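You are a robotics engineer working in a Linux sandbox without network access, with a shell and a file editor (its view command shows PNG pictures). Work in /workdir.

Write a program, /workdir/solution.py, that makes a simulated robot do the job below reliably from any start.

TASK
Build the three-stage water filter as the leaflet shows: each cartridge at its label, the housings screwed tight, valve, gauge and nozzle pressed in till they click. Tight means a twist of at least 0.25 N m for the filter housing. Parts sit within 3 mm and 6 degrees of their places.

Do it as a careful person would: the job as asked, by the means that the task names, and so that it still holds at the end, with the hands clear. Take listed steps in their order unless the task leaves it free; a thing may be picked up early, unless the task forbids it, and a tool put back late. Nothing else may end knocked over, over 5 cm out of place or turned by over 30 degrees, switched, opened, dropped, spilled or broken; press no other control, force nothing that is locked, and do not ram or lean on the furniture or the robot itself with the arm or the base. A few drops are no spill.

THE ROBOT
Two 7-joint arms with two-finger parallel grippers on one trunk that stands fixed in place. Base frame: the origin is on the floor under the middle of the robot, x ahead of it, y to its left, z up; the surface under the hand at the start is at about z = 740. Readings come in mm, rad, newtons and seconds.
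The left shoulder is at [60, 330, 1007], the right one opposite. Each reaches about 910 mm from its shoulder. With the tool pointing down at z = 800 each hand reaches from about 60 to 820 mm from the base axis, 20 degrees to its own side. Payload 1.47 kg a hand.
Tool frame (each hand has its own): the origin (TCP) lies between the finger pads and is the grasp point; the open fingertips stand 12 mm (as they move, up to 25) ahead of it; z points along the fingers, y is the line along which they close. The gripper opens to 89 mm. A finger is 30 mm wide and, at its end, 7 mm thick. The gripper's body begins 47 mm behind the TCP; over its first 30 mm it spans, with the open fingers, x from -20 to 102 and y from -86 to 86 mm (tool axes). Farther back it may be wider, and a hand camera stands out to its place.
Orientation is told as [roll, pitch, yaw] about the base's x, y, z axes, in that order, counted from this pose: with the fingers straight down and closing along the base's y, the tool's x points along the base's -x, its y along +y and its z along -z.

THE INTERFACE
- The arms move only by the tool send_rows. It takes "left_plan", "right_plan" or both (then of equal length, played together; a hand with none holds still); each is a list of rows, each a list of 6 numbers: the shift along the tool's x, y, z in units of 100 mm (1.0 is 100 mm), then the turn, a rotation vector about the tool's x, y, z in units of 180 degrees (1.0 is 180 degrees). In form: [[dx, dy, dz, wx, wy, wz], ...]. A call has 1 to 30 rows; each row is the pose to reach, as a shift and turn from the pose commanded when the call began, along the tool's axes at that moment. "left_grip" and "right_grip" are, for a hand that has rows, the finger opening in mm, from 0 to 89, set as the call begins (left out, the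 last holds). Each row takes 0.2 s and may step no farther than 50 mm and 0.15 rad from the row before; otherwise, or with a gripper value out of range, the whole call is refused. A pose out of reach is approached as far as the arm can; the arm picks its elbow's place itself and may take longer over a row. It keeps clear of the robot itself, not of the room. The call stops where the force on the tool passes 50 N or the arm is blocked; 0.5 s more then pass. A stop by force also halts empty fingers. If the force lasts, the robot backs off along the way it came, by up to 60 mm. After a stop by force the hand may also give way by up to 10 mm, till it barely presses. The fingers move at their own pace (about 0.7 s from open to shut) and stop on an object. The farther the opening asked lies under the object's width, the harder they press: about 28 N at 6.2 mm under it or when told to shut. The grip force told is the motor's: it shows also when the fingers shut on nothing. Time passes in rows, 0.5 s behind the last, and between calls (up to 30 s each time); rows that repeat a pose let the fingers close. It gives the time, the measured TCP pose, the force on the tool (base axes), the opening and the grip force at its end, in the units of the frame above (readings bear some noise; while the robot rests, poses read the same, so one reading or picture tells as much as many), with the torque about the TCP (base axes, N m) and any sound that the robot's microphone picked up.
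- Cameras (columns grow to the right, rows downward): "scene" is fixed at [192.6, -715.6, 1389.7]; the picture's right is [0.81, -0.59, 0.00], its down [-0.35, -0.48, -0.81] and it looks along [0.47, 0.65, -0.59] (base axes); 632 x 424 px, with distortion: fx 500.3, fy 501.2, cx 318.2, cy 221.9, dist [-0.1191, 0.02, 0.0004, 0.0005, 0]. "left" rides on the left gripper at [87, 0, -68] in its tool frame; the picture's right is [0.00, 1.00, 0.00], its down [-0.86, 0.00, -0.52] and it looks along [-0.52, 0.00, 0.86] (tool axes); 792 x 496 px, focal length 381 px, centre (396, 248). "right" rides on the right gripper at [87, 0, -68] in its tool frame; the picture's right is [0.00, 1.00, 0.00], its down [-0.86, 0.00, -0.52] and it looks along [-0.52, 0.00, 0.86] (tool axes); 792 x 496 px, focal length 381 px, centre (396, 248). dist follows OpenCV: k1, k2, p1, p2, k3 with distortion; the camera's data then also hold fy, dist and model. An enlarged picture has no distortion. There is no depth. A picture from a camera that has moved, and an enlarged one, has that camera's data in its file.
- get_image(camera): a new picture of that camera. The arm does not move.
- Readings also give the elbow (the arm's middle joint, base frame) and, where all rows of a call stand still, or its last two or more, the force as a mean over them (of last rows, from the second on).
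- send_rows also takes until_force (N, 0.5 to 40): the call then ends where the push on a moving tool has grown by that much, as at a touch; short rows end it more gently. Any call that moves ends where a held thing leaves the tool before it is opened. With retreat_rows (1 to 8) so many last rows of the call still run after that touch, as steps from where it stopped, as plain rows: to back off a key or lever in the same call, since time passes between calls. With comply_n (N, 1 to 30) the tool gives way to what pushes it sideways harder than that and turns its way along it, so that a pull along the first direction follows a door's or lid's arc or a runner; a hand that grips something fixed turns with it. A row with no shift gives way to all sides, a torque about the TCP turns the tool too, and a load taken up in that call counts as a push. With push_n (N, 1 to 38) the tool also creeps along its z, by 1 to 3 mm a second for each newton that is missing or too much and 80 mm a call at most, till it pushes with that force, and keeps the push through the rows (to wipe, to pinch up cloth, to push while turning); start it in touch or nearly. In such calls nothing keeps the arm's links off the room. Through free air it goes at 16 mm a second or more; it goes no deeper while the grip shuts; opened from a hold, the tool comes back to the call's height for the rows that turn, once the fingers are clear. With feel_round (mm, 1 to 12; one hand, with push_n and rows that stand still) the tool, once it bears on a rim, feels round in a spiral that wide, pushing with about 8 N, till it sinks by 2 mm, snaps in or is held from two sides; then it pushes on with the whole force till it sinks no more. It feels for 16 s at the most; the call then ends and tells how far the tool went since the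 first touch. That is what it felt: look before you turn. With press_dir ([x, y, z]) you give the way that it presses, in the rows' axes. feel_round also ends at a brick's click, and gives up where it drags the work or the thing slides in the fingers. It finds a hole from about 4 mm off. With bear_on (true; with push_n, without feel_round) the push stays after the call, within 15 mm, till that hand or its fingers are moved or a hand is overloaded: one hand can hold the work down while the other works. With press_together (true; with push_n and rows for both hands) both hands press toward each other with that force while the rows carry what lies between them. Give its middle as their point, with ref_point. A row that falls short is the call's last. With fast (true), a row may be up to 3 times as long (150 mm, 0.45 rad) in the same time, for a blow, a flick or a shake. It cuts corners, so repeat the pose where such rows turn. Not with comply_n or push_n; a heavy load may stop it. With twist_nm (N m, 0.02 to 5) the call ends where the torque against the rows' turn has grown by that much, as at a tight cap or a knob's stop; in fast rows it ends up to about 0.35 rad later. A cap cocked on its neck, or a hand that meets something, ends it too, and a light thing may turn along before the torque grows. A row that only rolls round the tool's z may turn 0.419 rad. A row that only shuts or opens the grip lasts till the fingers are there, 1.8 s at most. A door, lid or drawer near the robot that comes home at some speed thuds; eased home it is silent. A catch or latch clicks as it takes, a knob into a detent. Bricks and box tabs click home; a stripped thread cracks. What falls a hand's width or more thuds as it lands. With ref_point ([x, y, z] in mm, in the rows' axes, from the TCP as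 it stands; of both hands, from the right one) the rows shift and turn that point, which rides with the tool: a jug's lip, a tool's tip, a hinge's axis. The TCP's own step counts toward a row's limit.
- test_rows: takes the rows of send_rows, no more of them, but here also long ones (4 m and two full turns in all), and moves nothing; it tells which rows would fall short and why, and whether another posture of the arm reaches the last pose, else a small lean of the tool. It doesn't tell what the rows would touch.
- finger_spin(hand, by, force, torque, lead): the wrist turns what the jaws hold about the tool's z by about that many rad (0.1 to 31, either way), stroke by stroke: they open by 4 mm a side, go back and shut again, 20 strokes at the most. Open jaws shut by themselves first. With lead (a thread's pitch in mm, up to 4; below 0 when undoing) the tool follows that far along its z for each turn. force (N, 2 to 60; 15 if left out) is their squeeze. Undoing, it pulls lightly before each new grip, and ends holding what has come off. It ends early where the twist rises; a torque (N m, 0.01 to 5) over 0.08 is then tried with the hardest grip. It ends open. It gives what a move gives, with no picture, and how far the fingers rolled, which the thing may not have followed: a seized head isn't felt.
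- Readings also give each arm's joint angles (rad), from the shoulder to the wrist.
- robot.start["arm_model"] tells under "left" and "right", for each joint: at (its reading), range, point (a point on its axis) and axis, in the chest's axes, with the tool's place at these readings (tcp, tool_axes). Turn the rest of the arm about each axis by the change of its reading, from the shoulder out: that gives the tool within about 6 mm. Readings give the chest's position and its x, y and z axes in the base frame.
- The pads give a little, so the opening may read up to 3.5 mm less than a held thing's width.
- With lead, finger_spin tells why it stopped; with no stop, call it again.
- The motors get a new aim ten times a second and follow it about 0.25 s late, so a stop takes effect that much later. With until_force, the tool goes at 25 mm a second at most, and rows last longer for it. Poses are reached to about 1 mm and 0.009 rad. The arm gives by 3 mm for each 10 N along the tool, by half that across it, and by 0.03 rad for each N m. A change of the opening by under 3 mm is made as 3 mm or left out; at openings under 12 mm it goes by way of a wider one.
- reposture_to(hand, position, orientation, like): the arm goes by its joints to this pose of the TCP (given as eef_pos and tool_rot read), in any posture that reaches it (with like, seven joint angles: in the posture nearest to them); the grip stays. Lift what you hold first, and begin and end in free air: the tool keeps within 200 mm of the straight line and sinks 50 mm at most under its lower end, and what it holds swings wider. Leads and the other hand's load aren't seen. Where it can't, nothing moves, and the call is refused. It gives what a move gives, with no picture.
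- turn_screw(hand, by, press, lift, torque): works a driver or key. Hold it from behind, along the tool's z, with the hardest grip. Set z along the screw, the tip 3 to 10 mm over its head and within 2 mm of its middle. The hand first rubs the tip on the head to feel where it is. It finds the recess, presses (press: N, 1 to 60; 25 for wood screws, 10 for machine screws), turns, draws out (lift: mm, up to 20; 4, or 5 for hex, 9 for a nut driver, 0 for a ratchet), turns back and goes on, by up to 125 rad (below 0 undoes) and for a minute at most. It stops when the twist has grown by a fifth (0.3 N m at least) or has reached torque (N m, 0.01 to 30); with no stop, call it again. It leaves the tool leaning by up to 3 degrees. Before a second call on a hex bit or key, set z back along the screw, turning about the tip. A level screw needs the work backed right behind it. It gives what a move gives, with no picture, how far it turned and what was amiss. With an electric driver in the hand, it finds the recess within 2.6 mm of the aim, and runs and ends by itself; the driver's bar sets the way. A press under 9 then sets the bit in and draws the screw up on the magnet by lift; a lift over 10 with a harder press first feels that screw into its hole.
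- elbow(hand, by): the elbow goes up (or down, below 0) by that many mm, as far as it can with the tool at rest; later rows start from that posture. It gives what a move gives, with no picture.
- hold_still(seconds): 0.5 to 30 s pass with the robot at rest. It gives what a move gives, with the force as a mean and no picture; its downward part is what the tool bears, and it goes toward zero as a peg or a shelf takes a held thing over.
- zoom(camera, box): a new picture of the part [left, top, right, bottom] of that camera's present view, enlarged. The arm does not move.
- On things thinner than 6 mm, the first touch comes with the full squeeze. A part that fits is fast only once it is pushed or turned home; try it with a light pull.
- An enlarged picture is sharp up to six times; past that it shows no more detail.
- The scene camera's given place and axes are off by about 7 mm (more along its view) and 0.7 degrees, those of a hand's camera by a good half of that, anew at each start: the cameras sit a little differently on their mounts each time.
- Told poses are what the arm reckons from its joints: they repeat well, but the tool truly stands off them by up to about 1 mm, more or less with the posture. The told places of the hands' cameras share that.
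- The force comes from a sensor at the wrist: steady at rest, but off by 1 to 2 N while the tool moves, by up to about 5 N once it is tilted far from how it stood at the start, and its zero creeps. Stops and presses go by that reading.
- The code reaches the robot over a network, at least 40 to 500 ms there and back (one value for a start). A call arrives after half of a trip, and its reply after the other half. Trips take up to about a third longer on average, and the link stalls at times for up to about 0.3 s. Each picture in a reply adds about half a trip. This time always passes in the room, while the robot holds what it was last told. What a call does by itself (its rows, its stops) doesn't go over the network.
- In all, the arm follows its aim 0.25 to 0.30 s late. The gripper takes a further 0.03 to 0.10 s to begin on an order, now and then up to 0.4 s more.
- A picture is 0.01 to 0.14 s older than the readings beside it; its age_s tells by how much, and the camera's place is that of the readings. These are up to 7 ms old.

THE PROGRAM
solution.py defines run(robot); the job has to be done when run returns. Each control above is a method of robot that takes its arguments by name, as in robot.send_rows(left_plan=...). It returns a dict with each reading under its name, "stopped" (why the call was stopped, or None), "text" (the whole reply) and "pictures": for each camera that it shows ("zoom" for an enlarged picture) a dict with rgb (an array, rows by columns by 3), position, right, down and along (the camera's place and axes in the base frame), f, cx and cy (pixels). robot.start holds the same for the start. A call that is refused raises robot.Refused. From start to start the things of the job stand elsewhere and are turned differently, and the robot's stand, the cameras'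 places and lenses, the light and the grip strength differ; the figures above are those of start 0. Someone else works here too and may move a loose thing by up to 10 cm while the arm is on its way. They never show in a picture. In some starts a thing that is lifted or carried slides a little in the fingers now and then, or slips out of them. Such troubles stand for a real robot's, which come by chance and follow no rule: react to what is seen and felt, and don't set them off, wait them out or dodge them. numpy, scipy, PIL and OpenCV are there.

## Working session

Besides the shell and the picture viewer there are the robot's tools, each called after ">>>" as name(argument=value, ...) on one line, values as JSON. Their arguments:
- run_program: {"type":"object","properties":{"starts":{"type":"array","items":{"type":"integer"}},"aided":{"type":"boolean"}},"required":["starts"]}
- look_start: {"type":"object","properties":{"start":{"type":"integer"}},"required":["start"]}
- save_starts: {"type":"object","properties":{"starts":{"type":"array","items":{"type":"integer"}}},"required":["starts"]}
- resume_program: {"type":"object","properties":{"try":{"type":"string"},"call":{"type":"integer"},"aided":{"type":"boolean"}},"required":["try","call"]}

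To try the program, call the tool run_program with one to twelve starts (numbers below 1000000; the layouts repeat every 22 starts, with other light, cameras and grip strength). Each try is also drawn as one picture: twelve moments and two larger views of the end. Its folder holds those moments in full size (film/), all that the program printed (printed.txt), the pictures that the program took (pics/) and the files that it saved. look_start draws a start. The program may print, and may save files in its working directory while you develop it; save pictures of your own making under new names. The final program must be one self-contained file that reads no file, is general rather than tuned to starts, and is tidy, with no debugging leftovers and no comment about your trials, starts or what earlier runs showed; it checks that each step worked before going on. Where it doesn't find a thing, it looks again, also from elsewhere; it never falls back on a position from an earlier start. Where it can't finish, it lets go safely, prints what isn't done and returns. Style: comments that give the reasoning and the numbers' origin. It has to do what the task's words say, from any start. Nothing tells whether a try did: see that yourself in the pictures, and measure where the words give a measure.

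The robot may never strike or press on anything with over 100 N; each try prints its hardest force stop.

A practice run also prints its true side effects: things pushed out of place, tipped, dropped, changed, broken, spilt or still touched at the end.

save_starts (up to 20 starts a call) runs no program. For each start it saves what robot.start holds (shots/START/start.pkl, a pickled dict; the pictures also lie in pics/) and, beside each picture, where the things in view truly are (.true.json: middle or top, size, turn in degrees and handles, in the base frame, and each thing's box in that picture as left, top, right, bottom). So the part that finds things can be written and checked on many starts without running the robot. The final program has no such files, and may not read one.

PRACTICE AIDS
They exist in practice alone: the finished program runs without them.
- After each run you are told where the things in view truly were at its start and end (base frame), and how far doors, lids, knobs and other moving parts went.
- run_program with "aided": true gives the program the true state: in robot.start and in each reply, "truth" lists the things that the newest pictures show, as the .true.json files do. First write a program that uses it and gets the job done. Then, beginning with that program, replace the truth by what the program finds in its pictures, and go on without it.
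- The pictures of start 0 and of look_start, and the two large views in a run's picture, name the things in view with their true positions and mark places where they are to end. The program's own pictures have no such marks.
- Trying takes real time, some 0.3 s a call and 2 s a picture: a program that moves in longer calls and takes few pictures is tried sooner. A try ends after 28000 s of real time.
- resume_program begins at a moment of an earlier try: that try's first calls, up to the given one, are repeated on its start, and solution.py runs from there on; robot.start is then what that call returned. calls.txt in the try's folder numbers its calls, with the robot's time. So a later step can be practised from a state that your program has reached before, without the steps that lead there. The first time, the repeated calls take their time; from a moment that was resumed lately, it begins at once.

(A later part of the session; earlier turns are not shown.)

```bash
cd /workdir && sed -n 420,820p solution.py
```

```text
     Rod((9, 0, 34), (12.6, 0, 34), 5), Block((12.6, -3.3, 21.3), (16.7, 3.3, 46.7), "red")],
    ("white", "red"),
    [*(lying(9.5, 34, rad(roll)) for roll in (72, -72, 130, -130, 180)), standing(2 * math.pi, IN_BLOCK)],
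    holds=(38, 46, 30, 20))
LEVER = np.array([(x, 0, 46) for x in (13.5, 14.5, 15.5)])  # its upper end
NEEDLE = apply(turn(z=rad(-135)), [(x, 0, 44) for x in range(4, 13)])  # it rests on the dial's zero
GAUGE = Kind(
    "pressure gauge",
    [*barrel(0, 16, 4), Rod(STEM + 0.5, 26.4, 7, colour="brass"), Rod(26.4, 43, 18.8, colour="dark"), Rod(43.9, 44.2, 17.4, colour="white")],
    ("dark", "white", "brass", "busy"),
    [lying(19, 35), standing(), standing(height=IN_BLOCK), (shift(z=44) @ turn(x=math.pi), 0.0)],
    holds=(42, 36))
SPOUT = [(0, 0, 48), (0, 0, 68), (3.3, 0, 74), (10, 0, 77), (19, 0, 77), (24.5, 0, 74.5), (26, 0, 70), (26, 0, 64.5)]
NOZZLE = Kind(
    "outlet nozzle",
    [*barrel(0, 17, 6), *barrel(STEM, 48, 9.5),
     *(Rod(a, b, 3.8, rims=False) for a, b in zip(SPOUT, SPOUT[1:]))],
    (),
    [lying(9.5, 34, rad(78)), lying(9.5, 34, rad(-78)), standing(2 * math.pi, IN_BLOCK)],
    holds=(33, 40, 26, 18), gleam=[(0, 0, z) for z in range(3, 68, 5)] + SPOUT[1:] * 2)

# The holes in which a core tube can stand, as its poses in the frames of the things that have them.
TUBE_SEATS = {TUBE_BLOCK: [shift(9, 0, z) @ turn(y=-math.pi / 2) for z in TUBE_HOLES],
              MANIFOLD: [shift(x, 0, DECK) for x in BOSSES]}


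# ---------------------------------------------------------------------------
# The hand, in the tool frame. Each finger rides on a 55 mm parallel link, so its
# tip moves ahead as it closes.
# ---------------------------------------------------------------------------

WIDEST = 89.0
PAD = 15.0  # half the width of a finger
CAMERA = shift(86.5, 0, -67.7) @ turn(y=-rad(31.2))  # z is its line of sight


def link_angle(opening):
    return math.asin((35.5 - (WIDEST - opening) / 2) / 55)


def fingertip(opening):
    """How far the fingertips stand ahead of the TCP."""
    return 55 * math.cos(link_angle(opening)) - 30


@functools.lru_cache(None)
def fingers(opening):
    tip, swing = fingertip(opening), link_angle(WIDEST) - link_angle(opening)
    elbow = np.array([35, -91]) + np.array([46, 17]) * math.cos(swing) + np.array([-17, 46]) * math.sin(swing)
    solids = []
    for side in (-1, 1):
        pad, joint = side * opening / 2, (0, side * elbow[0], elbow[1])
        knuckle, link = (pad + side * 11, tip - 46), (0, pad + side * 26, tip - 61)
        solids += [Block((-PAD - 1, pad, tip - 44), (PAD + 1, pad + side * 7, tip)),
                   Block((-12, pad + side * 7, tip - 40), (12, pad + side * 13, tip - 11)),
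                   Rod((-14, *knuckle), (14, *knuckle), 8), Rod((0, *knuckle), link, 9),
                   Rod(link, joint, 7), Rod(joint, (0, side * 35, -91), 7)]
    return solids


# The end and the far side of each open pad, as they stand out against the table in the hand's own camera.
PADS = Kind("pads", [Block((x0, y, z0), (x1, y, z1)) for y in (-WIDEST / 2, WIDEST / 2)
                     for x0, z0, x1, z1 in ((-11, 10.6, 11, 10.6), (-14.8, -20, -14.8, 7))], (), [])
PALM = [Block((-25, -52, -95), (25, 52, -48)), Block((-36, -50, -150), (36, 50, -95)),
        Block((-58, -15, -125), (-33, 15, -86)), Rod(-270, -150, 42),
        Rod((35, 0, -128), (85, 0, -95), 8), Block((-14, -14, -26), (14, 14, 0), frame=CAMERA)]
# ---------------------------------------------------------------------------
# The arms: kinematics, and the commands of the robot in base-frame poses.
# ---------------------------------------------------------------------------

TOOL_DOWN = np.diag([-1.0, 1.0, -1.0])  # the tool's axes where roll, pitch and yaw read zero
JOINT_RESERVE = 0.1    # plans stay this far from the joints' ends, to leave room for corrections
LEAST_EASE = 0.1       # reached with the elbow some 10 mm short of its full stretch
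WRIST_BEND = (-1.2, 2.3)  # joint 6: beyond these the hand folds onto the forearm
PARKED = np.array((250.0, 480.0, 1130.0))  # where the left TCP waits while the other arm works; the right one opposite
WILLING = np.array([1, 1, 0.3, 1, 0.6, 1, 1])  # joint 3 swings the elbow aside, so it is spared


def axis_turns(axis, angles):
    """Rotation matrices about one axis, by Rodrigues' formula."""
    x, y, z = axis
    k = np.array([[0, -z, y], [z, 0, -x], [-y, x, 0]])
    return np.eye(3) + np.sin(angles)[:, None, None] * k + (1 - np.cos(angles))[:, None, None] * (k @ k)


class Chain:
    """The kinematics of one arm, for many postures at once."""

    def __init__(self, model, chest):
        self.zero, self.limits = np.array(model["at"]), np.array(model["range"])
        self.points = apply(chest, model["point"])
        self.axes = unit(np.array(model["axis"]) @ chest[:3, :3].T)
        self.tool = chest @ pose(Rotation.from_matrix(np.array(model["tool_axes"]).T).as_matrix(), model["tcp"])
        self.shoulder = self.points[0]
        self.side = np.sign(self.shoulder[1])

    def forward(self, joints):
        """The tool's poses, and a point on and the direction of each joint's axis."""
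        joints = np.atleast_2d(joints)
        frames = np.tile(np.eye(4), (len(joints), 1, 1))
        points, axes = [], []
        for i, (point, axis) in enumerate(zip(self.points, self.axes)):
            points.append(frames[:, :3, :3] @ point + frames[:, :3, 3])
            axes.append(frames[:, :3, :3] @ axis)
            frames[:, :3, :3] = frames[:, :3, :3] @ axis_turns(axis, joints[:, i] - self.zero[i])
            frames[:, :3, 3] = points[-1] - frames[:, :3, :3] @ point
        return frames @ self.tool, np.stack(points, 1), np.stack(axes, 1)

    def slopes(self, joints):
        """The tool's poses and how each joint moves it; 300 mm weigh as much as one radian."""
        tools, points, axes = self.forward(joints)
        return tools, np.concatenate([np.cross(axes, tools[:, None, :3, 3] - points) / 300, axes], 2)

    def screws(self, joints):
        """The twist, in the base frame, by which a turn of each joint moves the hand."""
        _, (points,), (axes,) = self.forward(joints)
        return np.hstack([np.cross(points, axes), axes])

    def solve(self, targets, seeds=None):
        """Postures for tool poses, and which of them are fit for use."""
        targets = np.reshape(targets, (-1, 4, 4))
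        joints = self.first_guess(targets) if seeds is None else np.array(np.broadcast_to(seeds, (len(targets), 7)))
        busy = np.arange(len(targets))
        for _ in range(30):
            tools, slopes = self.slopes(joints[busy])
            error = np.hstack([(targets[busy, :3, 3] - tools[:, :3, 3]) / 300, Rotation.from_matrix(
                targets[busy, :3, :3] @ tools[:, :3, :3].transpose(0, 2, 1)).as_rotvec()])
            far = np.linalg.norm(error, axis=1) > 1e-3
            busy = busy[far]
            if not len(busy):
                break
            slopes = slopes[far] * WILLING[:, None]
            step = WILLING * np.linalg.solve(slopes @ slopes.transpose(0, 2, 1) + 1e-3 * np.eye(7),
                                             slopes @ error[far, :, None])[..., 0]
            joints[busy] += step / np.maximum(1, np.abs(step).max(1, keepdims=True) / 0.4)
            joints[busy, 3] = np.maximum(joints[busy, 3], 0.4)
        if seeds is None:
            joints[:, 6] = wrap(joints[:, 6])
        good = ((joints > self.limits[:, 0] + JOINT_RESERVE) & (joints < self.limits[:, 1] - JOINT_RESERVE)).all(1)
        good &= (joints[:, 5] > WRIST_BEND[0]) & (joints[:, 5] < WRIST_BEND[1])
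        good &= self.ease(joints) > LEAST_EASE
        # The robot keeps a wrist some 220 mm off the middle of the other hand.
        other_hand = (PARKED + (30, 0, 60)) * (1, -self.side, 1)
        good &= np.linalg.norm(self.forward(joints)[1][:, 4:] - other_hand, axis=2).min(1) > 250
        good[busy] = False
        return joints, good

    def first_guess(self, targets):
        """The elbow straight above the line from shoulder to wrist, far from the table."""
        wrist = targets[:, :3, 3] - 250 * targets[:, :3, 2] - self.shoulder
        joints = np.tile([0, 0.3, 0, 1.5, 0, 1.2, 0], (len(targets), 1)).astype(float)
        joints[:, 0] = np.arctan2(wrist[:, 1], wrist[:, 0]) * self.axes[0, 2]
        # The last joint only rolls the tool, so it is set at once and not searched for.
        tools, _, axes = self.forward(joints)
        joints[:, 6] = np.arctan2((np.cross(tools[:, :3, 0], targets[:, :3, 0]) * axes[:, 6]).sum(1),
                                  (tools[:, :3, 0] * targets[:, :3, 0]).sum(1))
        return joints

    def can_roll(self, joints, angle):
        """Whether the last joint has the range to turn a hanging tool so far about the vertical."""
        rolled = joints[6] + angle * self.forward(joints)[2][0, 6, 2]
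        return self.limits[6, 0] + JOINT_RESERVE < rolled < self.limits[6, 1] - JOINT_RESERVE

    def ease(self, joints):
        """How readily the tool moves in its hardest direction: zero in a singular posture."""
        return np.linalg.svd(self.slopes(joints)[1], compute_uv=False)[:, -1]

# ---------------------------------------------------------------------------
# Seeing. Colours suggest where a thing may be; its model's edges, matched with
# the edges in the pictures, then say whether and exactly where it is there.
# ---------------------------------------------------------------------------

FAINT = 5.0  # grey levels per pixel: an edge this steep counts half; the grain makes about 1.5
TRIALS = np.random.default_rng(0).normal(size=(2500, 6)) * (np.arange(2500) > 0)[:, None]
USUAL_CAST = np.float32((1.03, 1, 0.91))  # of the table under the room's warm light
CELL = 4.0   # mm, of the plan of the table on which colours are gathered


def ramp(values, zero, one):
    return np.clip((values - zero) / (one - zero), 0, 1)


def morph(image, operation, size):
    return cv2.morphologyEx(image, operation, np.ones((size, size)))


def twist(x):
    return shift(*x[:3]) @ turn(*x[3:])


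class View:
    """One picture of a hand's camera."""

    def __init__(self, picture, arm):
        self.arm, self.joints, self.opening = arm, arm.joints, round(arm.opening)
        axes = np.column_stack([picture[name] for name in ("right", "down", "along")])
        self.told_camera, self.told_tool = pose(Rotation.from_matrix(axes).as_matrix(), picture["position"]), arm.told
        self.focal, self.centre = picture["f"], np.array([picture["cx"], picture["cy"]]) - 0.5
        rgb = cv2.GaussianBlur(picture["rgb"].astype(np.float32), (0, 0), 0.8)
        # Most of what is not strongly coloured is the grey table, which gives light and colour cast away.
        rgb /= USUAL_CAST
        some = rgb[::4, ::4].reshape(-1, 3)
        plain = some[(some.min(1) > 0.78 * some.max(1)) & (some.max(1) > 70)]
        rgb /= np.median(plain, axis=0) if len(plain) > 300 else 130
        self.size = rgb.shape[1::-1]
        self.colours = self.sort_colours(rgb)
        grey = rgb.mean(2, keepdims=True)
        vivid = 75 * (grey + 1.5 * (rgb - grey))  # edges between colours are trusted more than those of shadows
        self.slopes = [cv2.Sobel(vivid, -1, *order, scale=1 / 8) for order in ((1, 0), (0, 1))]
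        self.align()

    @staticmethod
    def sort_colours(rgb):
        """How well each pixel passes for each colour. The table is (1, 1, 1); the bounds are
        those between which the parts stay from deep shade to glare."""
        light = rgb.mean(2)
        warm, cold = ((rgb[..., i] - rgb[..., 1]) / (3 * light + 0.1) for i in (0, 2))
        hue, depth = np.degrees(np.arctan2(cold, warm)), np.hypot(warm, cold)
        plain = ramp(depth, 0.09, 0.05)
        contrast = morph(light, cv2.MORPH_GRADIENT, 5)
        streaks = morph(morph(light, cv2.MORPH_TOPHAT, 11), cv2.MORPH_DILATE, 3)
        cracks = morph(light, cv2.MORPH_BLACKHAT, 7)
        slots = morph(morph(cracks / (light + cracks + 0.1), cv2.MORPH_CLOSE, 13), cv2.MORPH_OPEN, 5)  # side by side, not alone

        def hues(low, high, least):
            return ramp(hue, low - 7, low) * ramp(hue, high + 7, high) * ramp(depth, least / 2, least)

        colours = {"blue": hues(95, 145, 0.11), "red": hues(-15, 12, 0.13), "orange": hues(-50, -24, 0.2),
                   "wood": hues(-64, -32, 0.07) * ramp(depth, 0.26, 0.19), "brass": hues(-78, -55, 0.18),
                   "white": plain * ramp(light, 1.1, 1.35), "dark": plain * ramp(light, 0.85, 0.6),
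                   "busy": plain * ramp(contrast, 0.15, 0.45), "gleam": plain * ramp(streaks, 0.1, 0.35),
                   "slotted": ramp(morph(depth, cv2.MORPH_DILATE, 5), 0.14, 0.07) * ramp(slots, 0.03, 0.12),
                   "pink": ramp(warm, 0, 0.15), "table": ramp(depth, 0.07, 0.04) * ramp(light, 0.3, 0.5)}
        return {name: (255 * share).astype(np.uint8) for name, share in colours.items()}

    def align(self):
        """Takes on the errors of the arm and of the camera's mounting as they are known now."""
        correction = self.arm.correction_at(self.joints)
        self.tool, self.frame = correction @ self.told_tool, correction @ self.told_camera @ self.arm.mounting
        self.back, self.eye = inverse(self.frame), self.frame[:3, 3]
        self.free = 1 - self.outline(fingers(self.opening), self.tool, 4)

    def project(self, points):
        local = apply(self.back, points)
        return self.centre + self.focal * local[..., :2] / np.maximum(local[..., 2:], 1), local[..., 2]

    def outline(self, solids, where, margin):
        """The pixels that solids cover, and `margin` pixels round them."""
        mask = np.zeros(self.size[::-1], np.uint8)
        for solid in solids:
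            pixels, depth = self.project(apply(where, solid.hull))
            if (depth > 10).sum() > 2:
                cv2.fillConvexPoly(mask, cv2.convexHull(pixels[depth > 10].round().astype(np.int32)), 1)
        return cv2.dilate(mask, np.ones((2 * margin + 1,) * 2))

    def sample(self, image, pixels):
        pixels = np.float32(pixels).reshape(len(pixels), -1, 2)
        return cv2.remap(image, pixels, None, cv2.INTER_LINEAR)

    def sees(self, points, things=()):
        pixels, depth = self.project(points)
        seen = (depth > 20) & (pixels > 4).all(1) & (pixels < np.array(self.size) - 5).all(1)
        seen[seen] = self.free[tuple(pixels[seen, ::-1].round().astype(int).T)] > 0
        for thing in things:
            seen[seen] = ~thing.hides(points[seen], self.eye)
        return seen

    def on_plan(self, image, height, corner, cells):
        """An image of this view as it falls on a level plane, in cells from `corner` on."""
        lens = np.array([[self.focal, 0, self.centre[0]], [0, self.focal, self.centre[1]], [0, 0, 1]])
        plane = np.array([[CELL, 0, corner[0]], [0, CELL, corner[1]], [0, 0, height], [0, 0, 1]])
        return cv2.warpPerspective(image, lens @ self.back[:3] @ plane, tuple(cells),
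                                   flags=cv2.WARP_INVERSE_MAP | cv2.INTER_LINEAR)


class Edges:
    """A thing's visible edges in one view, and what the picture shows across each of their points."""

    def __init__(self, thing, view, others):
        self.view = view
        pixel = np.linalg.norm(thing.middle - view.eye) / view.focal
        step = max(1.5, thing.kind.radius / 40, 3 * pixel)
        points, tangents = visible_edges(thing.kind.solids, apply(inverse(thing.pose), view.eye), step)
        points = apply(thing.pose, points)
        seen = view.sees(points, others) | (thing.kind is PADS)
        self.points, tangents = points[seen], tangents[seen] @ thing.pose[:3, :3].T
        self.pixels, depth = view.project(self.points)
        motion = (view.focal * view.back[:2, :3] - (self.pixels - view.centre)[..., None] * view.back[2, :3])
        motion /= depth[:, None, None]
        self.normals = unit((motion @ tangents[..., None])[..., 0])[:, ::-1] * (1, -1)
        self.pixels_per_mm = (self.normals[:, None] @ motion)[:, 0]

    def slopes(self, frame):
        """By how many pixels each point moves across its edge with a twist in the given frame."""
        linear = self.pixels_per_mm @ frame[:3, :3]
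        return np.hstack([linear, np.cross(apply(inverse(frame), self.points), linear)])

    def crests(self, reach):
        """For each point and each pixel up to `reach` across its edge: how clear an edge runs
        there alongside it (0 to 1), and its exact distance."""
        offsets = np.arange(-reach - 1, reach + 2)
        if not len(self.points):
            return np.zeros((2, 0, 2 * reach + 1))
        spots = self.pixels[:, None] + offsets[:, None] * self.normals[:, None]
        gx, gy = (self.view.sample(image, spots) for image in self.view.slopes)
        nx, ny = self.normals.T[..., None, None]
        across = np.linalg.norm(gx * nx + gy * ny, axis=2)
        steep = np.maximum(across - 2 * np.linalg.norm(gx * ny - gy * nx, axis=2), 0)[:, 1:-1]
        before, here, after = across[:, :-2], across[:, 1:-1], across[:, 2:]
        clear = ((here >= before) & (here > after)) * steep ** 2 / (steep ** 2 + FAINT ** 2)
        return clear, offsets[1:-1] + np.clip((after - before) / np.maximum(4 * here - 2 * (before + after), 1e-6), -0.5, 0.5)

    def nearest(self, reach):
        """The distance to the best edge within `reach` of each point, and its weight."""
        clear, distance = self.crests(reach)
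        best = (clear * np.exp(-0.5 * (distance / (0.6 * reach)) ** 2)).argmax(1)[:, None]
        return np.take_along_axis(distance, best, 1)[:, 0], np.take_along_axis(clear, best, 1)[:, 0]


def best_views(thing, views, others, count=3):
    """The views that show a thing largest."""
    some = thing.skin[::len(thing.kind.skin) // 30]
    worth = [view.sees(some, others).mean() / np.linalg.norm(thing.middle - view.eye) for view in views]
    return [views[i] for i in np.argsort(worth)[::-1][:count] if worth[i] > 0.3 * max(worth)]


def robust_step(slopes, distances, weights, so_far, scale):
    """A least-squares step, in units of the prior's spread, that ignores stray edges. As the
    errors of neighbouring points go together, each counts as if it were 2 pixels unsure."""
    step = np.zeros(len(so_far))
    for _ in range(5):
        weighted = slopes.T * weights / (1 + ((distances - slopes @ step) / scale) ** 2) / 2 ** 2
        step = np.linalg.solve(weighted @ slopes + np.eye(len(step)), weighted @ distances - so_far)
    return step


def colour_shares(thing, views, others, frame=np.eye(4), twists=np.zeros((1, 6))):
    """How much of its telling colours a thing would show after each of some small twists."""
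    shares = []
    for colour, points in thing.kind.marks(thing.pose).items():
        seen = [view.sees(points, others if colour in thing.kind.spots else [thing, *others]) for view in views]
        if np.sum(seen) > 5:
            local = apply(inverse(frame), points)
            moved = apply(frame, local + twists[:, None, :3] + np.cross(twists[:, None, 3:], local))
            shares.append(np.hstack([view.sample(view.colours[colour], view.project(moved[:, some])[0])
                                     for view, some in zip(views, seen) if some.any()]).mean(1) / 255)
    return np.mean(shares, 0) if shares else np.full(len(twists), 0.1)


def weigh(kind, edges, colours):
    """One figure from the two kinds of evidence. Chrome mirrors the table, so its outline says less
    than its gleam."""
    trust = 0.4 if "gleam" in kind.spots else 1
    return np.maximum(edges, 0) ** trust * colours ** (1.5 - trust)


def fit(thing, views, others, doubt, frame=None, rough=False):
    """Moves a thing's pose onto its edges and colours in the views. `doubt` is the spread of the
    pose so far, as a twist in `frame` (if left out: the base's axes, at the thing's middle)."""
    frame = shift(*thing.middle) if frame is None else frame
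    start, doubt, total = inverse(frame) @ thing.pose, np.array(doubt, float), np.zeros(6)
    others = [other for other in others if other is not thing]
    # First all points vote on many trial poses: that is not misled by highlights and stripes.
    for share, reach in ((1, 0),) if rough else ((1, 0), (0.35, 0), (0, 3), (0, 2)):
        edges = [Edges(thing, view, others) for view in views]
        if sum(len(e.points) for e in edges) < 10:
            return
        centre = frame @ shift(*total[:3] * doubt[:3])
        slopes = np.vstack([e.slopes(centre) for e in edges]) * doubt
        if share:
            blur = share * np.percentile(np.linalg.norm(slopes, axis=1), 80)
            reach = int(min(2.5 * blur, 50)) + 2
            clear = np.vstack([e.crests(reach)[0] for e in edges])
            width = max(1.5, 0.3 * blur)
            votes = grey_dilation(clear, structure=-(np.arange(-int(width), int(width) + 1)[None] / (width + 1)) ** 2)
            trials = share * TRIALS[:700 if rough else None] * (doubt > 0)
            few = slice(None, None, len(slopes) // 250 + 1)
            places = np.clip(np.rint(slopes[few] @ trials.T).astype(int) + reach, 0, 2 * reach)
            tally = weigh(thing.kind, np.take_along_axis(votes[few], places, 1).mean(0),
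                          colour_shares(thing, views, others, centre, trials * doubt) + 0.05)
            total = total + trials[(tally * (1 - 0.008 * ((total + trials) ** 2).sum(1))).argmax()]
        else:
            distances, weights = (np.concatenate(part) for part in zip(*(e.nearest(reach) for e in edges)))
            total = total + robust_step(slopes, distances, weights, total, reach / 3)
        thing.pose = frame @ twist(total * doubt) @ start


def support(thing, views, others):
    """For each point on a thing's edges that is in sight, how well the views bear it out (0 to 1)."""
    others = [other for other in others if other is not thing]
    found = [Edges(thing, view, others).nearest(3) for view in views]
    return np.array([share for distances, weights in found for share in weights * ramp(np.abs(distances), 2.5, 1)])


def edge_share(thing, views, others):
    shares = support(thing, views, others)
    return shares.mean() if len(shares) > 15 else 0.0


def slot_share(tube, view):
    """How well the brightness along a tube repeats at the pitch of its slots, and not at half of it."""
```

```bash
cd /workdir && sed -n 820,1230p solution.py
```

```text
    """How well the brightness along a tube repeats at the pitch of its slots, and not at half of it."""
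    front = 6 * unit(apply(inverse(tube.pose), view.eye) * (1, 1, 0))
    points = apply(tube.pose, front + np.arange(SLOTS.start - 3, SLOTS.stop + 2, SLOTS.step / 12)[:, None] * UP)
    pixels = view.project(points)[0]
    along_it = np.hstack([view.sample(image, pixels).sum(2) for image in view.slopes]) @ unit(pixels[-1] - pixels[0])
    whole, half = (along_it[lag:] @ along_it[:-lag] / (along_it @ along_it + len(points) * FAINT ** 2) for lag in (12, 6))
    return (whole - max(half, 0)) * view.sees(points).mean()


def merit(thing, views, others):
    """How well the views bear a thing out, from 0 to 1. A tube's outline may be lost against the table."""
    others = [other for other in others if other is not thing]
    slots = np.mean([slot_share(thing, view) for view in views]) if thing.kind is TUBE and views else 0
    return weigh(thing.kind, max(edge_share(thing, views, others), 0.6 * slots), colour_shares(thing, views, others)[0])


def red_turn(thing, view, mark):
    """By how much a thing is turned about its axis from its pose so far, as told by some points of a red
    mark. The gauge's needle is thinner than a pixel's blur, so it only tinges the white."""
    angles = np.radians(np.arange(360))
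    points = apply(thing.pose, mark @ axis_turns(UP, angles).transpose(0, 2, 1))
    tinge = view.sample(view.colours["pink"], view.project(points)[0]).mean(1)
    peak = np.maximum(tinge - (tinge.max() + np.median(tinge)) / 2, 0)
    return np.angle(peak @ np.exp(1j * angles))


def spout_turn(nozzle, view):
    """The same for the nozzle, from the way in which the streaks of light run along the top of its spout."""
    points = apply(nozzle.pose, list(itertools.product(spread(8, 21, 0.5), spread(-5.5, 5.5, 0.25), (78,))))
    pixels = view.project(points)[0]
    slopes = np.stack([view.sample(image, pixels)[:, 0] for image in view.slopes], 2)
    x, y = (slopes @ (view.project(points + axis)[0] - pixels)[..., None] for axis in nozzle.pose[:3, :2].T)
    streaks = -(x + 1j * y) ** 2  # a streak has no direction, so its angle counts double
    double = np.angle(streaks.sum())
    for _ in range(3):
        double = np.angle(streaks[np.abs(wrap(np.angle(streaks) - double)) < 0.6].sum())
    return double / 2


def true_turn(fitting, view):
    """Sets a standing fitting's turn right by a view from straight above."""
    for _ in range(2):
        if fitting.kind is NOZZLE:
            fitting.pose = fitting.pose @ turn(z=spout_turn(fitting, view))
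        else:
            centred = Thing(fitting.kind, fitting.pose)
            fit(centred, [view], (), (1, 1, 0, 0, 0, 0))
            fitting.pose = fitting.pose @ turn(z=red_turn(centred, view, NEEDLE if fitting.kind is GAUGE else LEVER))


def calibrate(arms, manifold, views):
    """Finds how the hands' cameras really sit and how far the joints' readings are off, from views of
    the manifold and of the hands' own pads. The priors are the 4 mm and 0.4 degrees by which the
    mountings are said to be off, and joint errors that put a tool off by about the millimetre that is
    told. The last joint only rolls the tool, so it is left out. What else is amiss differs from view to view."""
    count = len(arms)
    doubt = np.array([(4, 4, 6, 0.007, 0.007, 0.007)] * count + [(0.001,) * 6] * count + [(10, 10, 0, 0, 0, 0.03)]
                     + [(0.15, 0.15, 0.15, 0.0004, 0.0004, 0.0004)] * len(views))
    errors, frame = np.zeros(doubt.shape), manifold.pose
    for stage, reach in enumerate((16, 12, 8, 6, 10, 6, 4, 3, 2, 2)):
        found = []
        for i, view in enumerate(views, 2 * count + 1):
            # The pads are so near that they lie within reach only once the manifold has done the rough work.
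            for thing in [Thing(MANIFOLD, manifold.pose @ twist(errors[i]))] + [Thing(PADS, view.tool)] * (stage > 3):
                edges, side = Edges(thing, view, ()), arms.index(view.arm)
                slopes = np.zeros((len(edges.points), *doubt.shape))
                slopes[:, side] = -edges.slopes(view.frame)
                if thing.kind is MANIFOLD:
                    slopes[:, count + side] = -edges.slopes(np.eye(4)) @ view.arm.chain.screws(view.joints)[:6].T
                    slopes[:, i] = slopes[:, 2 * count] = edges.slopes(thing.pose)
                found.append(((slopes * doubt).reshape(-1, doubt.size), *edges.nearest(reach)))
        so_far = (errors / np.maximum(doubt, 1e-9)).ravel()
        errors += robust_step(*map(np.concatenate, zip(*found)), so_far, reach / 3).reshape(-1, 6) * doubt
        manifold.pose = frame @ twist(errors[2 * count])
        for arm, mounting, offsets in zip(arms, errors, errors[count:]):
            arm.mounting, arm.offsets = twist(mounting), np.append(offsets, 0)
        for view in views:
            view.align()


class Plan:
    """The colours that several views show over a part of the table, seen from above."""

    def __init__(self, views, known, low, high, refuted=()):
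        self.views, self.known, self.refuted = views, known, refuted
        self.corner = np.array(low, float)
        self.cells = np.ceil((np.array(high) - low) / CELL).astype(int)
        self.pictures, self.levels = {}, {}

    def unexplained(self, view, colour):
        """The pixels of a colour, leaving out those that known things account for."""
        if (view, colour) not in self.pictures:
            counts = view.free.copy()
            for thing in self.known:
                solids = [s for s in thing.kind.solids if s.colour == colour or thing.kind in (LEAFLET, RING) and colour != "wood"
                          or colour in ("busy", "gleam", "slotted") and s.colour not in ("wood", "blue")]
                solids += [TITLE] * (thing.kind is MANIFOLD)
                if solids and not (colour == "slotted" and thing.kind is RING and thing.fitted):  # a tube may stand in it
                    counts &= 1 - view.outline(solids, thing.pose, 3)
            self.pictures[view, colour] = np.dstack([view.colours[colour] * counts / np.float32(255), counts])
        return self.pictures[view, colour]

    def share(self, colour, height):
        """For each cell, the share of the views that show a colour at that height above it."""
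        level = 8 * round(height / 8)
        if (colour, level) not in self.levels:
            both = sum(view.on_plan(self.unexplained(view, colour), level, self.corner, self.cells) for view in self.views)
            self.levels[colour, level] = both[..., 0] / (both[..., 1] + 0.3)
        return self.levels[colour, level]

    def table(self):
        """The outline of the table's top, the largest grey patch, less a rim of 40 mm."""
        grey = morph(np.uint8(self.share("table", TABLE) > 0.55), cv2.MORPH_OPEN, 7)
        patch = max(cv2.findContours(grey, cv2.RETR_EXTERNAL, cv2.CHAIN_APPROX_SIMPLE)[0], key=cv2.contourArea)
        top = cv2.erode(cv2.fillConvexPoly(0 * grey, cv2.convexHull(patch), 1), np.ones((21, 21)), borderValue=0)
        return np.float32(cv2.convexHull(cv2.findNonZero(top))[:, 0] * CELL + self.corner)

    def suspects(self, kind, rest, period, table):
        """Poses in one kind of rest at which a thing's colours show, the likeliest first."""
        allowed = np.zeros(self.cells[::-1], np.uint8)
        cv2.fillConvexPoly(allowed, np.int32((table - self.corner) / CELL), 1)
        found, marks = [], kind.marks(shift(z=TABLE) @ rest)
        for yaw in np.arange(0, period - 0.01, rad(5 if kind.radius > 100 else 15)) if period else (0,):
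            tally = allowed
            for colour, points in marks.items():
                points = apply(turn(z=yaw), points)
                tally = tally * sum(np.roll(self.share(colour, z), (-round(y / CELL), -round(x / CELL)), (0, 1))
                                    for x, y, z in points) / len(points)
            rows, columns = np.nonzero((tally == cv2.dilate(tally, np.ones((7, 7)))) & (tally > 0.2 * tally.max()))
            found += [(tally[r, c], (c, r), yaw) for r, c in zip(rows, columns)]
        for _, cell, yaw in sorted(found, reverse=True)[:150]:
            yield shift(*self.corner + CELL * np.array(cell), TABLE) @ turn(z=yaw) @ rest

    def possible(self, thing, propped):
        """Whether a thing would have something to rest on, and not be inside another. A standing
        part may stick in a hole with up to a third of its skin."""
        skin = thing.skin
        gaps = np.array([other.distance(skin) for other in self.known] + [skin[:, 2] - TABLE])
        resting = gaps[:-1].min() < 7 if propped else gaps.min() < 4
        inside = 0.2 if propped else 0.35 if thing.pose[2, 2] > 0.9 else 0.15
        return (resting and gaps[-1].min() > -6 and (gaps < -2).mean(1).max() < inside
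                and (gaps[:-1] < 1).mean(1).max(initial=0) < 0.45)

    def worth(self, thing, views):
        """A match's merit, cut down if known things account for its colours, or if it has misled before."""
        own = shown = 0.1
        for view, (colour, points) in itertools.product(views, thing.kind.marks(thing.pose).items()):
            pixels = view.project(points[view.sees(points, self.known)])[0]
            if len(pixels):
                own += view.sample(self.unexplained(view, colour), pixels)[..., 0].sum()
                shown += view.sample(view.colours[colour], pixels).sum() / 255
        misled = sum(ramp(np.linalg.norm(other.middle - thing.middle), 35, 20) for other in self.refuted if other.kind is thing.kind)
        return merit(thing, views, self.known) * ramp(own / shown, 0.1, 0.7) * 0.72 ** min(misled, 2)

    def search(self, kind, table, fallen=False):
        """The best match for a kind of thing that is not one of the known things, and its merit.
        A thing that may have fallen is also looked for on top of the others, and leaning on them."""
        holders = [thing for thing in self.known if kind is TUBE and (fallen or not thing.fitted)]
        seated = self.best(kind, [([thing.pose @ seat for thing in holders for seat in TUBE_SEATS.get(thing.kind, ())], 0)])
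        if seated[0] > 0.2:
            return seated
        fallen = fallen and kind.propped
        rests = kind.rests + [(raised(rest, DECK), period) for rest, period in kind.on_table if fallen]
        found = self.best(kind, [(self.suspects(kind, rest, period, table), period) for rest, period in rests])
        found = found if found[0] > seated[0] else seated
        if found[1] and kind in STANDS:  # their even colour tells little of how far along their length they lie
            way = found[1].pose[:3, 0 if kind is HOLDER else 2]
            slid = self.best(kind, [([shift(*step * way) @ found[1].pose for step in (-20, -10, 10, 20)], 1)])
            found = slid if slid[0] > found[0] else found
        if fallen and found[0] < 0.5:
            propped = self.best(kind, [(self.suspects(kind, rest, 2 * math.pi, table), 1) for rest in kind.propped], True)
            found = propped if propped[0] > found[0] + 0.05 else found
        if fallen and found[1] and min(other.distance(found[1].skin).min() for other in self.known) < 7:
            varied = self.varied(found[1])
            found = varied if varied[0] > found[0] + 0.03 else found
        return found

    def varied(self, thing):
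        """The best match near a part that touches others: it may rest at any roll, and its ends are easily mixed up."""
        kind, hub, best = thing.kind, shift(z=thing.kind.middle[2]), (0, None)
        views = best_views(thing, self.views, self.known, 4)
        for end, roll in itertools.product((0, math.pi), (-1, -0.5, 0, 0.5, 1) if kind.one_sided else (0,)):
            guess = Thing(kind, thing.pose @ hub @ turn(x=end) @ turn(z=roll) @ inverse(hub))
            for share in (1, 0.4):
                fit(guess, views, self.known, share * np.array((4, 4, 5, 0.12, 0.12, 0.25 * kind.one_sided)), guess.pose @ hub)
            if self.possible(guess, True):
                best = max(best, (self.worth(guess, views), guess), key=lambda pair: pair[0])
        return best

    def best(self, kind, groups, propped=False):
        tried = []
        for poses, period in groups:
            turning = (0.03 if kind.radius > 100 else 0.12) * bool(period)
            doubt = np.array((5, 5, 4 * propped, 0.12 * propped, 0.12 * propped, turning))
            things = (thing for thing in (Thing(kind, where) for where in poses) if self.possible(thing, propped))
            for thing in itertools.islice(things, 16 if period and not propped else 8):
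                views = best_views(thing, self.views, self.known, 2 + propped)
                fit(thing, views, self.known, doubt, rough=True)
                tried.append((self.worth(thing, views), thing, doubt))
        best = 0, None
        for _, thing, doubt in sorted(tried, key=lambda entry: -entry[0])[:5]:
            views = best_views(thing, self.views, self.known, 4)
            fit(thing, views, self.known, doubt * (0.8 if propped else 0.45))
            if self.possible(thing, propped):
                best = max(best, (self.worth(thing, views), thing), key=lambda pair: pair[0])
        return best


# ---------------------------------------------------------------------------
# Moving.
# ---------------------------------------------------------------------------

GIVE = (0.3, 0.8)  # mm by which the arm yields to each newton, from stiff postures to soft ones
STRIDE = np.array([1, 1, 1, 1, 0.7, 0.7, 0.4])  # stages of a swing for each radian that a joint goes


class Trouble(Exception):
    """A step went otherwise than planned; maybe a thing was lost. The job looks again and tries anew."""

    def __init__(self, reason, lost=None):
        super().__init__(reason)
        self.lost = lost


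class Mishap(Trouble):
    """Chance has upset a step, so the way in which it was done is not to blame."""


class Refusal(Trouble):
    """A move was not begun, as there is no way for it."""


class Shortfall(Trouble):
    """The goal of a move lay out of the arm's reach."""


class Overload(Trouble):
    """The robot has stopped at its limit of 50 N."""


def raised(where, height):
    return shift(z=height) @ where


def apart(a, b):
    return np.linalg.norm(a[:3, 3] - b[:3, 3])


def twisted(a, b):
    return np.linalg.norm(rotation_vector(inverse(a) @ b))


def partway(a, b, share):
    way = inverse(a) @ b
    return a @ shift(*share * way[:3, 3]) @ turn(*share * rotation_vector(way))


def told_angles(tool):
    """The roll, pitch and yaw of a tool pose. With the fingers level they are not unique, but any will do."""
    with warnings.catch_warnings():
        warnings.simplefilter("ignore")
        return Rotation.from_matrix(tool[:3, :3] @ TOOL_DOWN).as_euler("xyz").tolist()


class Arm:
    """One arm, with its latest readings and what it holds."""

    def __init__(self, robot, name):
        self.robot, self.name = robot, name
        start = robot.start
        chest = pose(Rotation.from_matrix(np.transpose(start["chest axes"])).as_matrix(), start["chest position"])
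        self.chain = Chain(start["arm_model"][name], chest)
        self.side = self.chain.side
        self.mounting = np.eye(4)          # how the camera truly sits, against how it is told to
        self.offsets = np.zeros(7)         # how far the joints truly stand off their readings
        self.load, self.held = None, None  # the thing in the fingers, and its pose in the tool frame
        self.clicks = 0
        self.shunned = []                  # tool poses at which the present step has gone wrong
        self.read(start)
        self.aim = self.pose               # the commanded pose, from which rows are counted

    def correction_at(self, joints):
        """What turns a told pose into the true one, in some posture."""
        return twist(self.offsets @ self.chain.screws(joints))

    def read(self, reply):
        def reading(name):
            return np.array(reply[f"{self.name}_{name}"], float)

        self.told = pose(Rotation.from_euler("xyz", reading("tool_rot")).as_matrix() @ TOOL_DOWN, reading("eef_pos"))
        self.joints, self.force = reading("joint angles"), reading("wrist_force")
        self.correction = self.correction_at(self.joints)
        self.pose = self.correction @ self.told
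        self.opening = float(reading("grip_width"))
        if self.load:
            self.load.pose = self.pose @ self.held

    def call(self, control, aim, **arguments):
        """Calls a control that should leave the tool commanded to `aim`. Says why it stopped, if it did."""
        try:
            reply = getattr(self.robot, control)(**arguments)
        except self.robot.Refused as refusal:
            raise Refusal(f"a move was refused ({refusal})") from None
        before = inverse(self.correction)
        self.read(reply)
        aim = aim if aim is None else self.correction @ before @ aim  # the robot itself goes by the told poses
        self.clicks += bool(re.search("heard.*(snap|click)", reply["text"]))
        stopped = reply["stopped"] or ""
        short = aim is not None and "out of reach" in reply["text"] and apart(self.pose, aim) > 2
        if aim is not None and "on the row's line" in stopped and apart(self.aim, aim) > 0.1:
            way = (aim - self.aim)[:3, 3]
            aim = partway(self.aim, aim, (self.pose - self.aim)[:3, 3] @ way / (way @ way))
        elif aim is None or stopped or short:
            aim = self.pose
        self.aim = aim
        if self.load and ("left the tool" in stopped or self.opening < 2):
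            thing, self.load = self.load, None
            raise Mishap(f"the {thing.kind.name} left the fingers", thing)
        if "passed its limit" in stopped:
            raise Overload(f"the {self.name} hand has met something")
        if "blocked" in stopped:
            raise Trouble(f"the {self.name} arm is blocked")
        if short:
            raise Shortfall(f"the {self.name} arm falls short of its goal")
        return stopped

    def follow(self, poses, grip=None, **options):
        """Goes through some poses, one row each."""
        steps = [inverse(self.aim) @ p for p in poses]
        options[self.name + "_plan"] = [[*(s[:3, 3] / 100).tolist(), *(rotation_vector(s) / math.pi).tolist()] for s in steps]
        if grip is not None:
            options[self.name + "_grip"] = float(grip)
        return self.call("send_rows", None if "push_n" in options else poses[-1], **options)

    def line(self, target, step=25.0, angle=0.12, **options):
        """Goes straight to a pose, by no more than a step and an angle in each row (a row takes 0.2 s)."""
        start, stopped = self.aim, ""
        count = math.ceil(max(apart(start, target) / step, twisted(start, target) / angle) - 0.02)
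        for first in range(0, count, 30):
            stopped = stopped or self.follow([partway(start, target, (i + 1) / count)
                                              for i in range(first, min(first + 30, count))], **options)
        return stopped

    def ascend(self, height, step=25.0):
        """Goes straight up, or as far up as the arm reaches."""
        with contextlib.suppress(Shortfall):
            self.line(raised(self.aim, height), step)

    def settle(self, target):
        """Goes to a pose in free air. Friction in the joints leaves up to 0.8 mm; more is taken up."""
        self.line(target, 10)
        if apart(self.pose, target) > 0.9:
            self.aim = partway(self.aim, self.pose, 0.7)
            self.line(target)

    def touch(self, target, force, step=1.2):
        """Goes straight toward a pose till it is held up, and says whether it was. A stop comes
        0.25 s late, in which rows of 1.2 mm add 5 N. As the force reads off while the arm moves,
        a stop counts only if it comes twice at the same place."""
        for again in range(6):
            before = self.pose
            if not self.line(target, step, until_force=force):
                return again > 0 and apart(self.pose, before) < 0.8
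            if again and apart(self.pose, before) < 0.8:
                break
        return True

    def press(self, most, depth):
        """Presses straight down, 4 N more at a time, till there is a click, the force is `most` or
        the tool has sunk by `depth`; then eases off. Under load the arm gives sideways too, which
        would cock a part in its hole. So each step aims off by the give that the readings show."""
        straight, idle, clicks, push = self.pose, self.force[2], self.clicks, 0
        for _ in range(25):
            if self.clicks > clicks or push > most - 1 or straight[2, 3] - self.pose[2, 3] > depth:
                break
            more = min(4, most - push)
            ahead = 1 + more / max(push, 6)
            give, tip = (self.pose - self.aim)[:3, 3], rotation_vector(self.pose @ inverse(self.aim))
            aim = pose((turn(*-ahead * tip[:2]) @ straight)[:3, :3], straight[:3, 3] - ahead * give)
            aim[2, 3] = self.aim[2, 3] - more * np.clip(give[2] / max(push, 1), *GIVE)
            try:
                self.follow([aim])
            except Overload:  # when a catch lets go, the loaded arm springs ahead
                break
            push = self.force[2] - idle
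        self.line(raised(straight, self.pose[2, 3] - straight[2, 3]))

    def grip(self, opening):
        self.follow([self.aim], np.clip(opening, 0, WIDEST))

    def swing(self, joints):
        """Goes by the joints to a posture, in stages so short that the arm keeps to the planned way."""
        for stage in np.linspace(self.joints, joints, 2 + int(np.abs((joints - self.joints) * STRIDE).max()))[1:]:
            tool = self.chain.forward(stage)[0][0]
            try:
                self.call("reposture_to", self.correction @ tool, hand=self.name, position=tool[:3, 3].tolist(),
                          like=stage.tolist(), orientation=told_angles(tool))
            except Refusal:  # it wants more room than was planned; rows can trace the same way
                for step in self.chain.forward(np.linspace(self.joints, stage, 6)[1:])[0]:
                    self.line(step)

    def picture(self):
        return View(self.robot.get_image(camera=self.name)["pictures"][self.name], self)


# ---------------------------------------------------------------------------
# Planning: where the arms have room, how a thing can be gripped, and the ways
# between two postures.
# ---------------------------------------------------------------------------

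AMPLE = 20.0       # the room kept on the way; more is not measured
```

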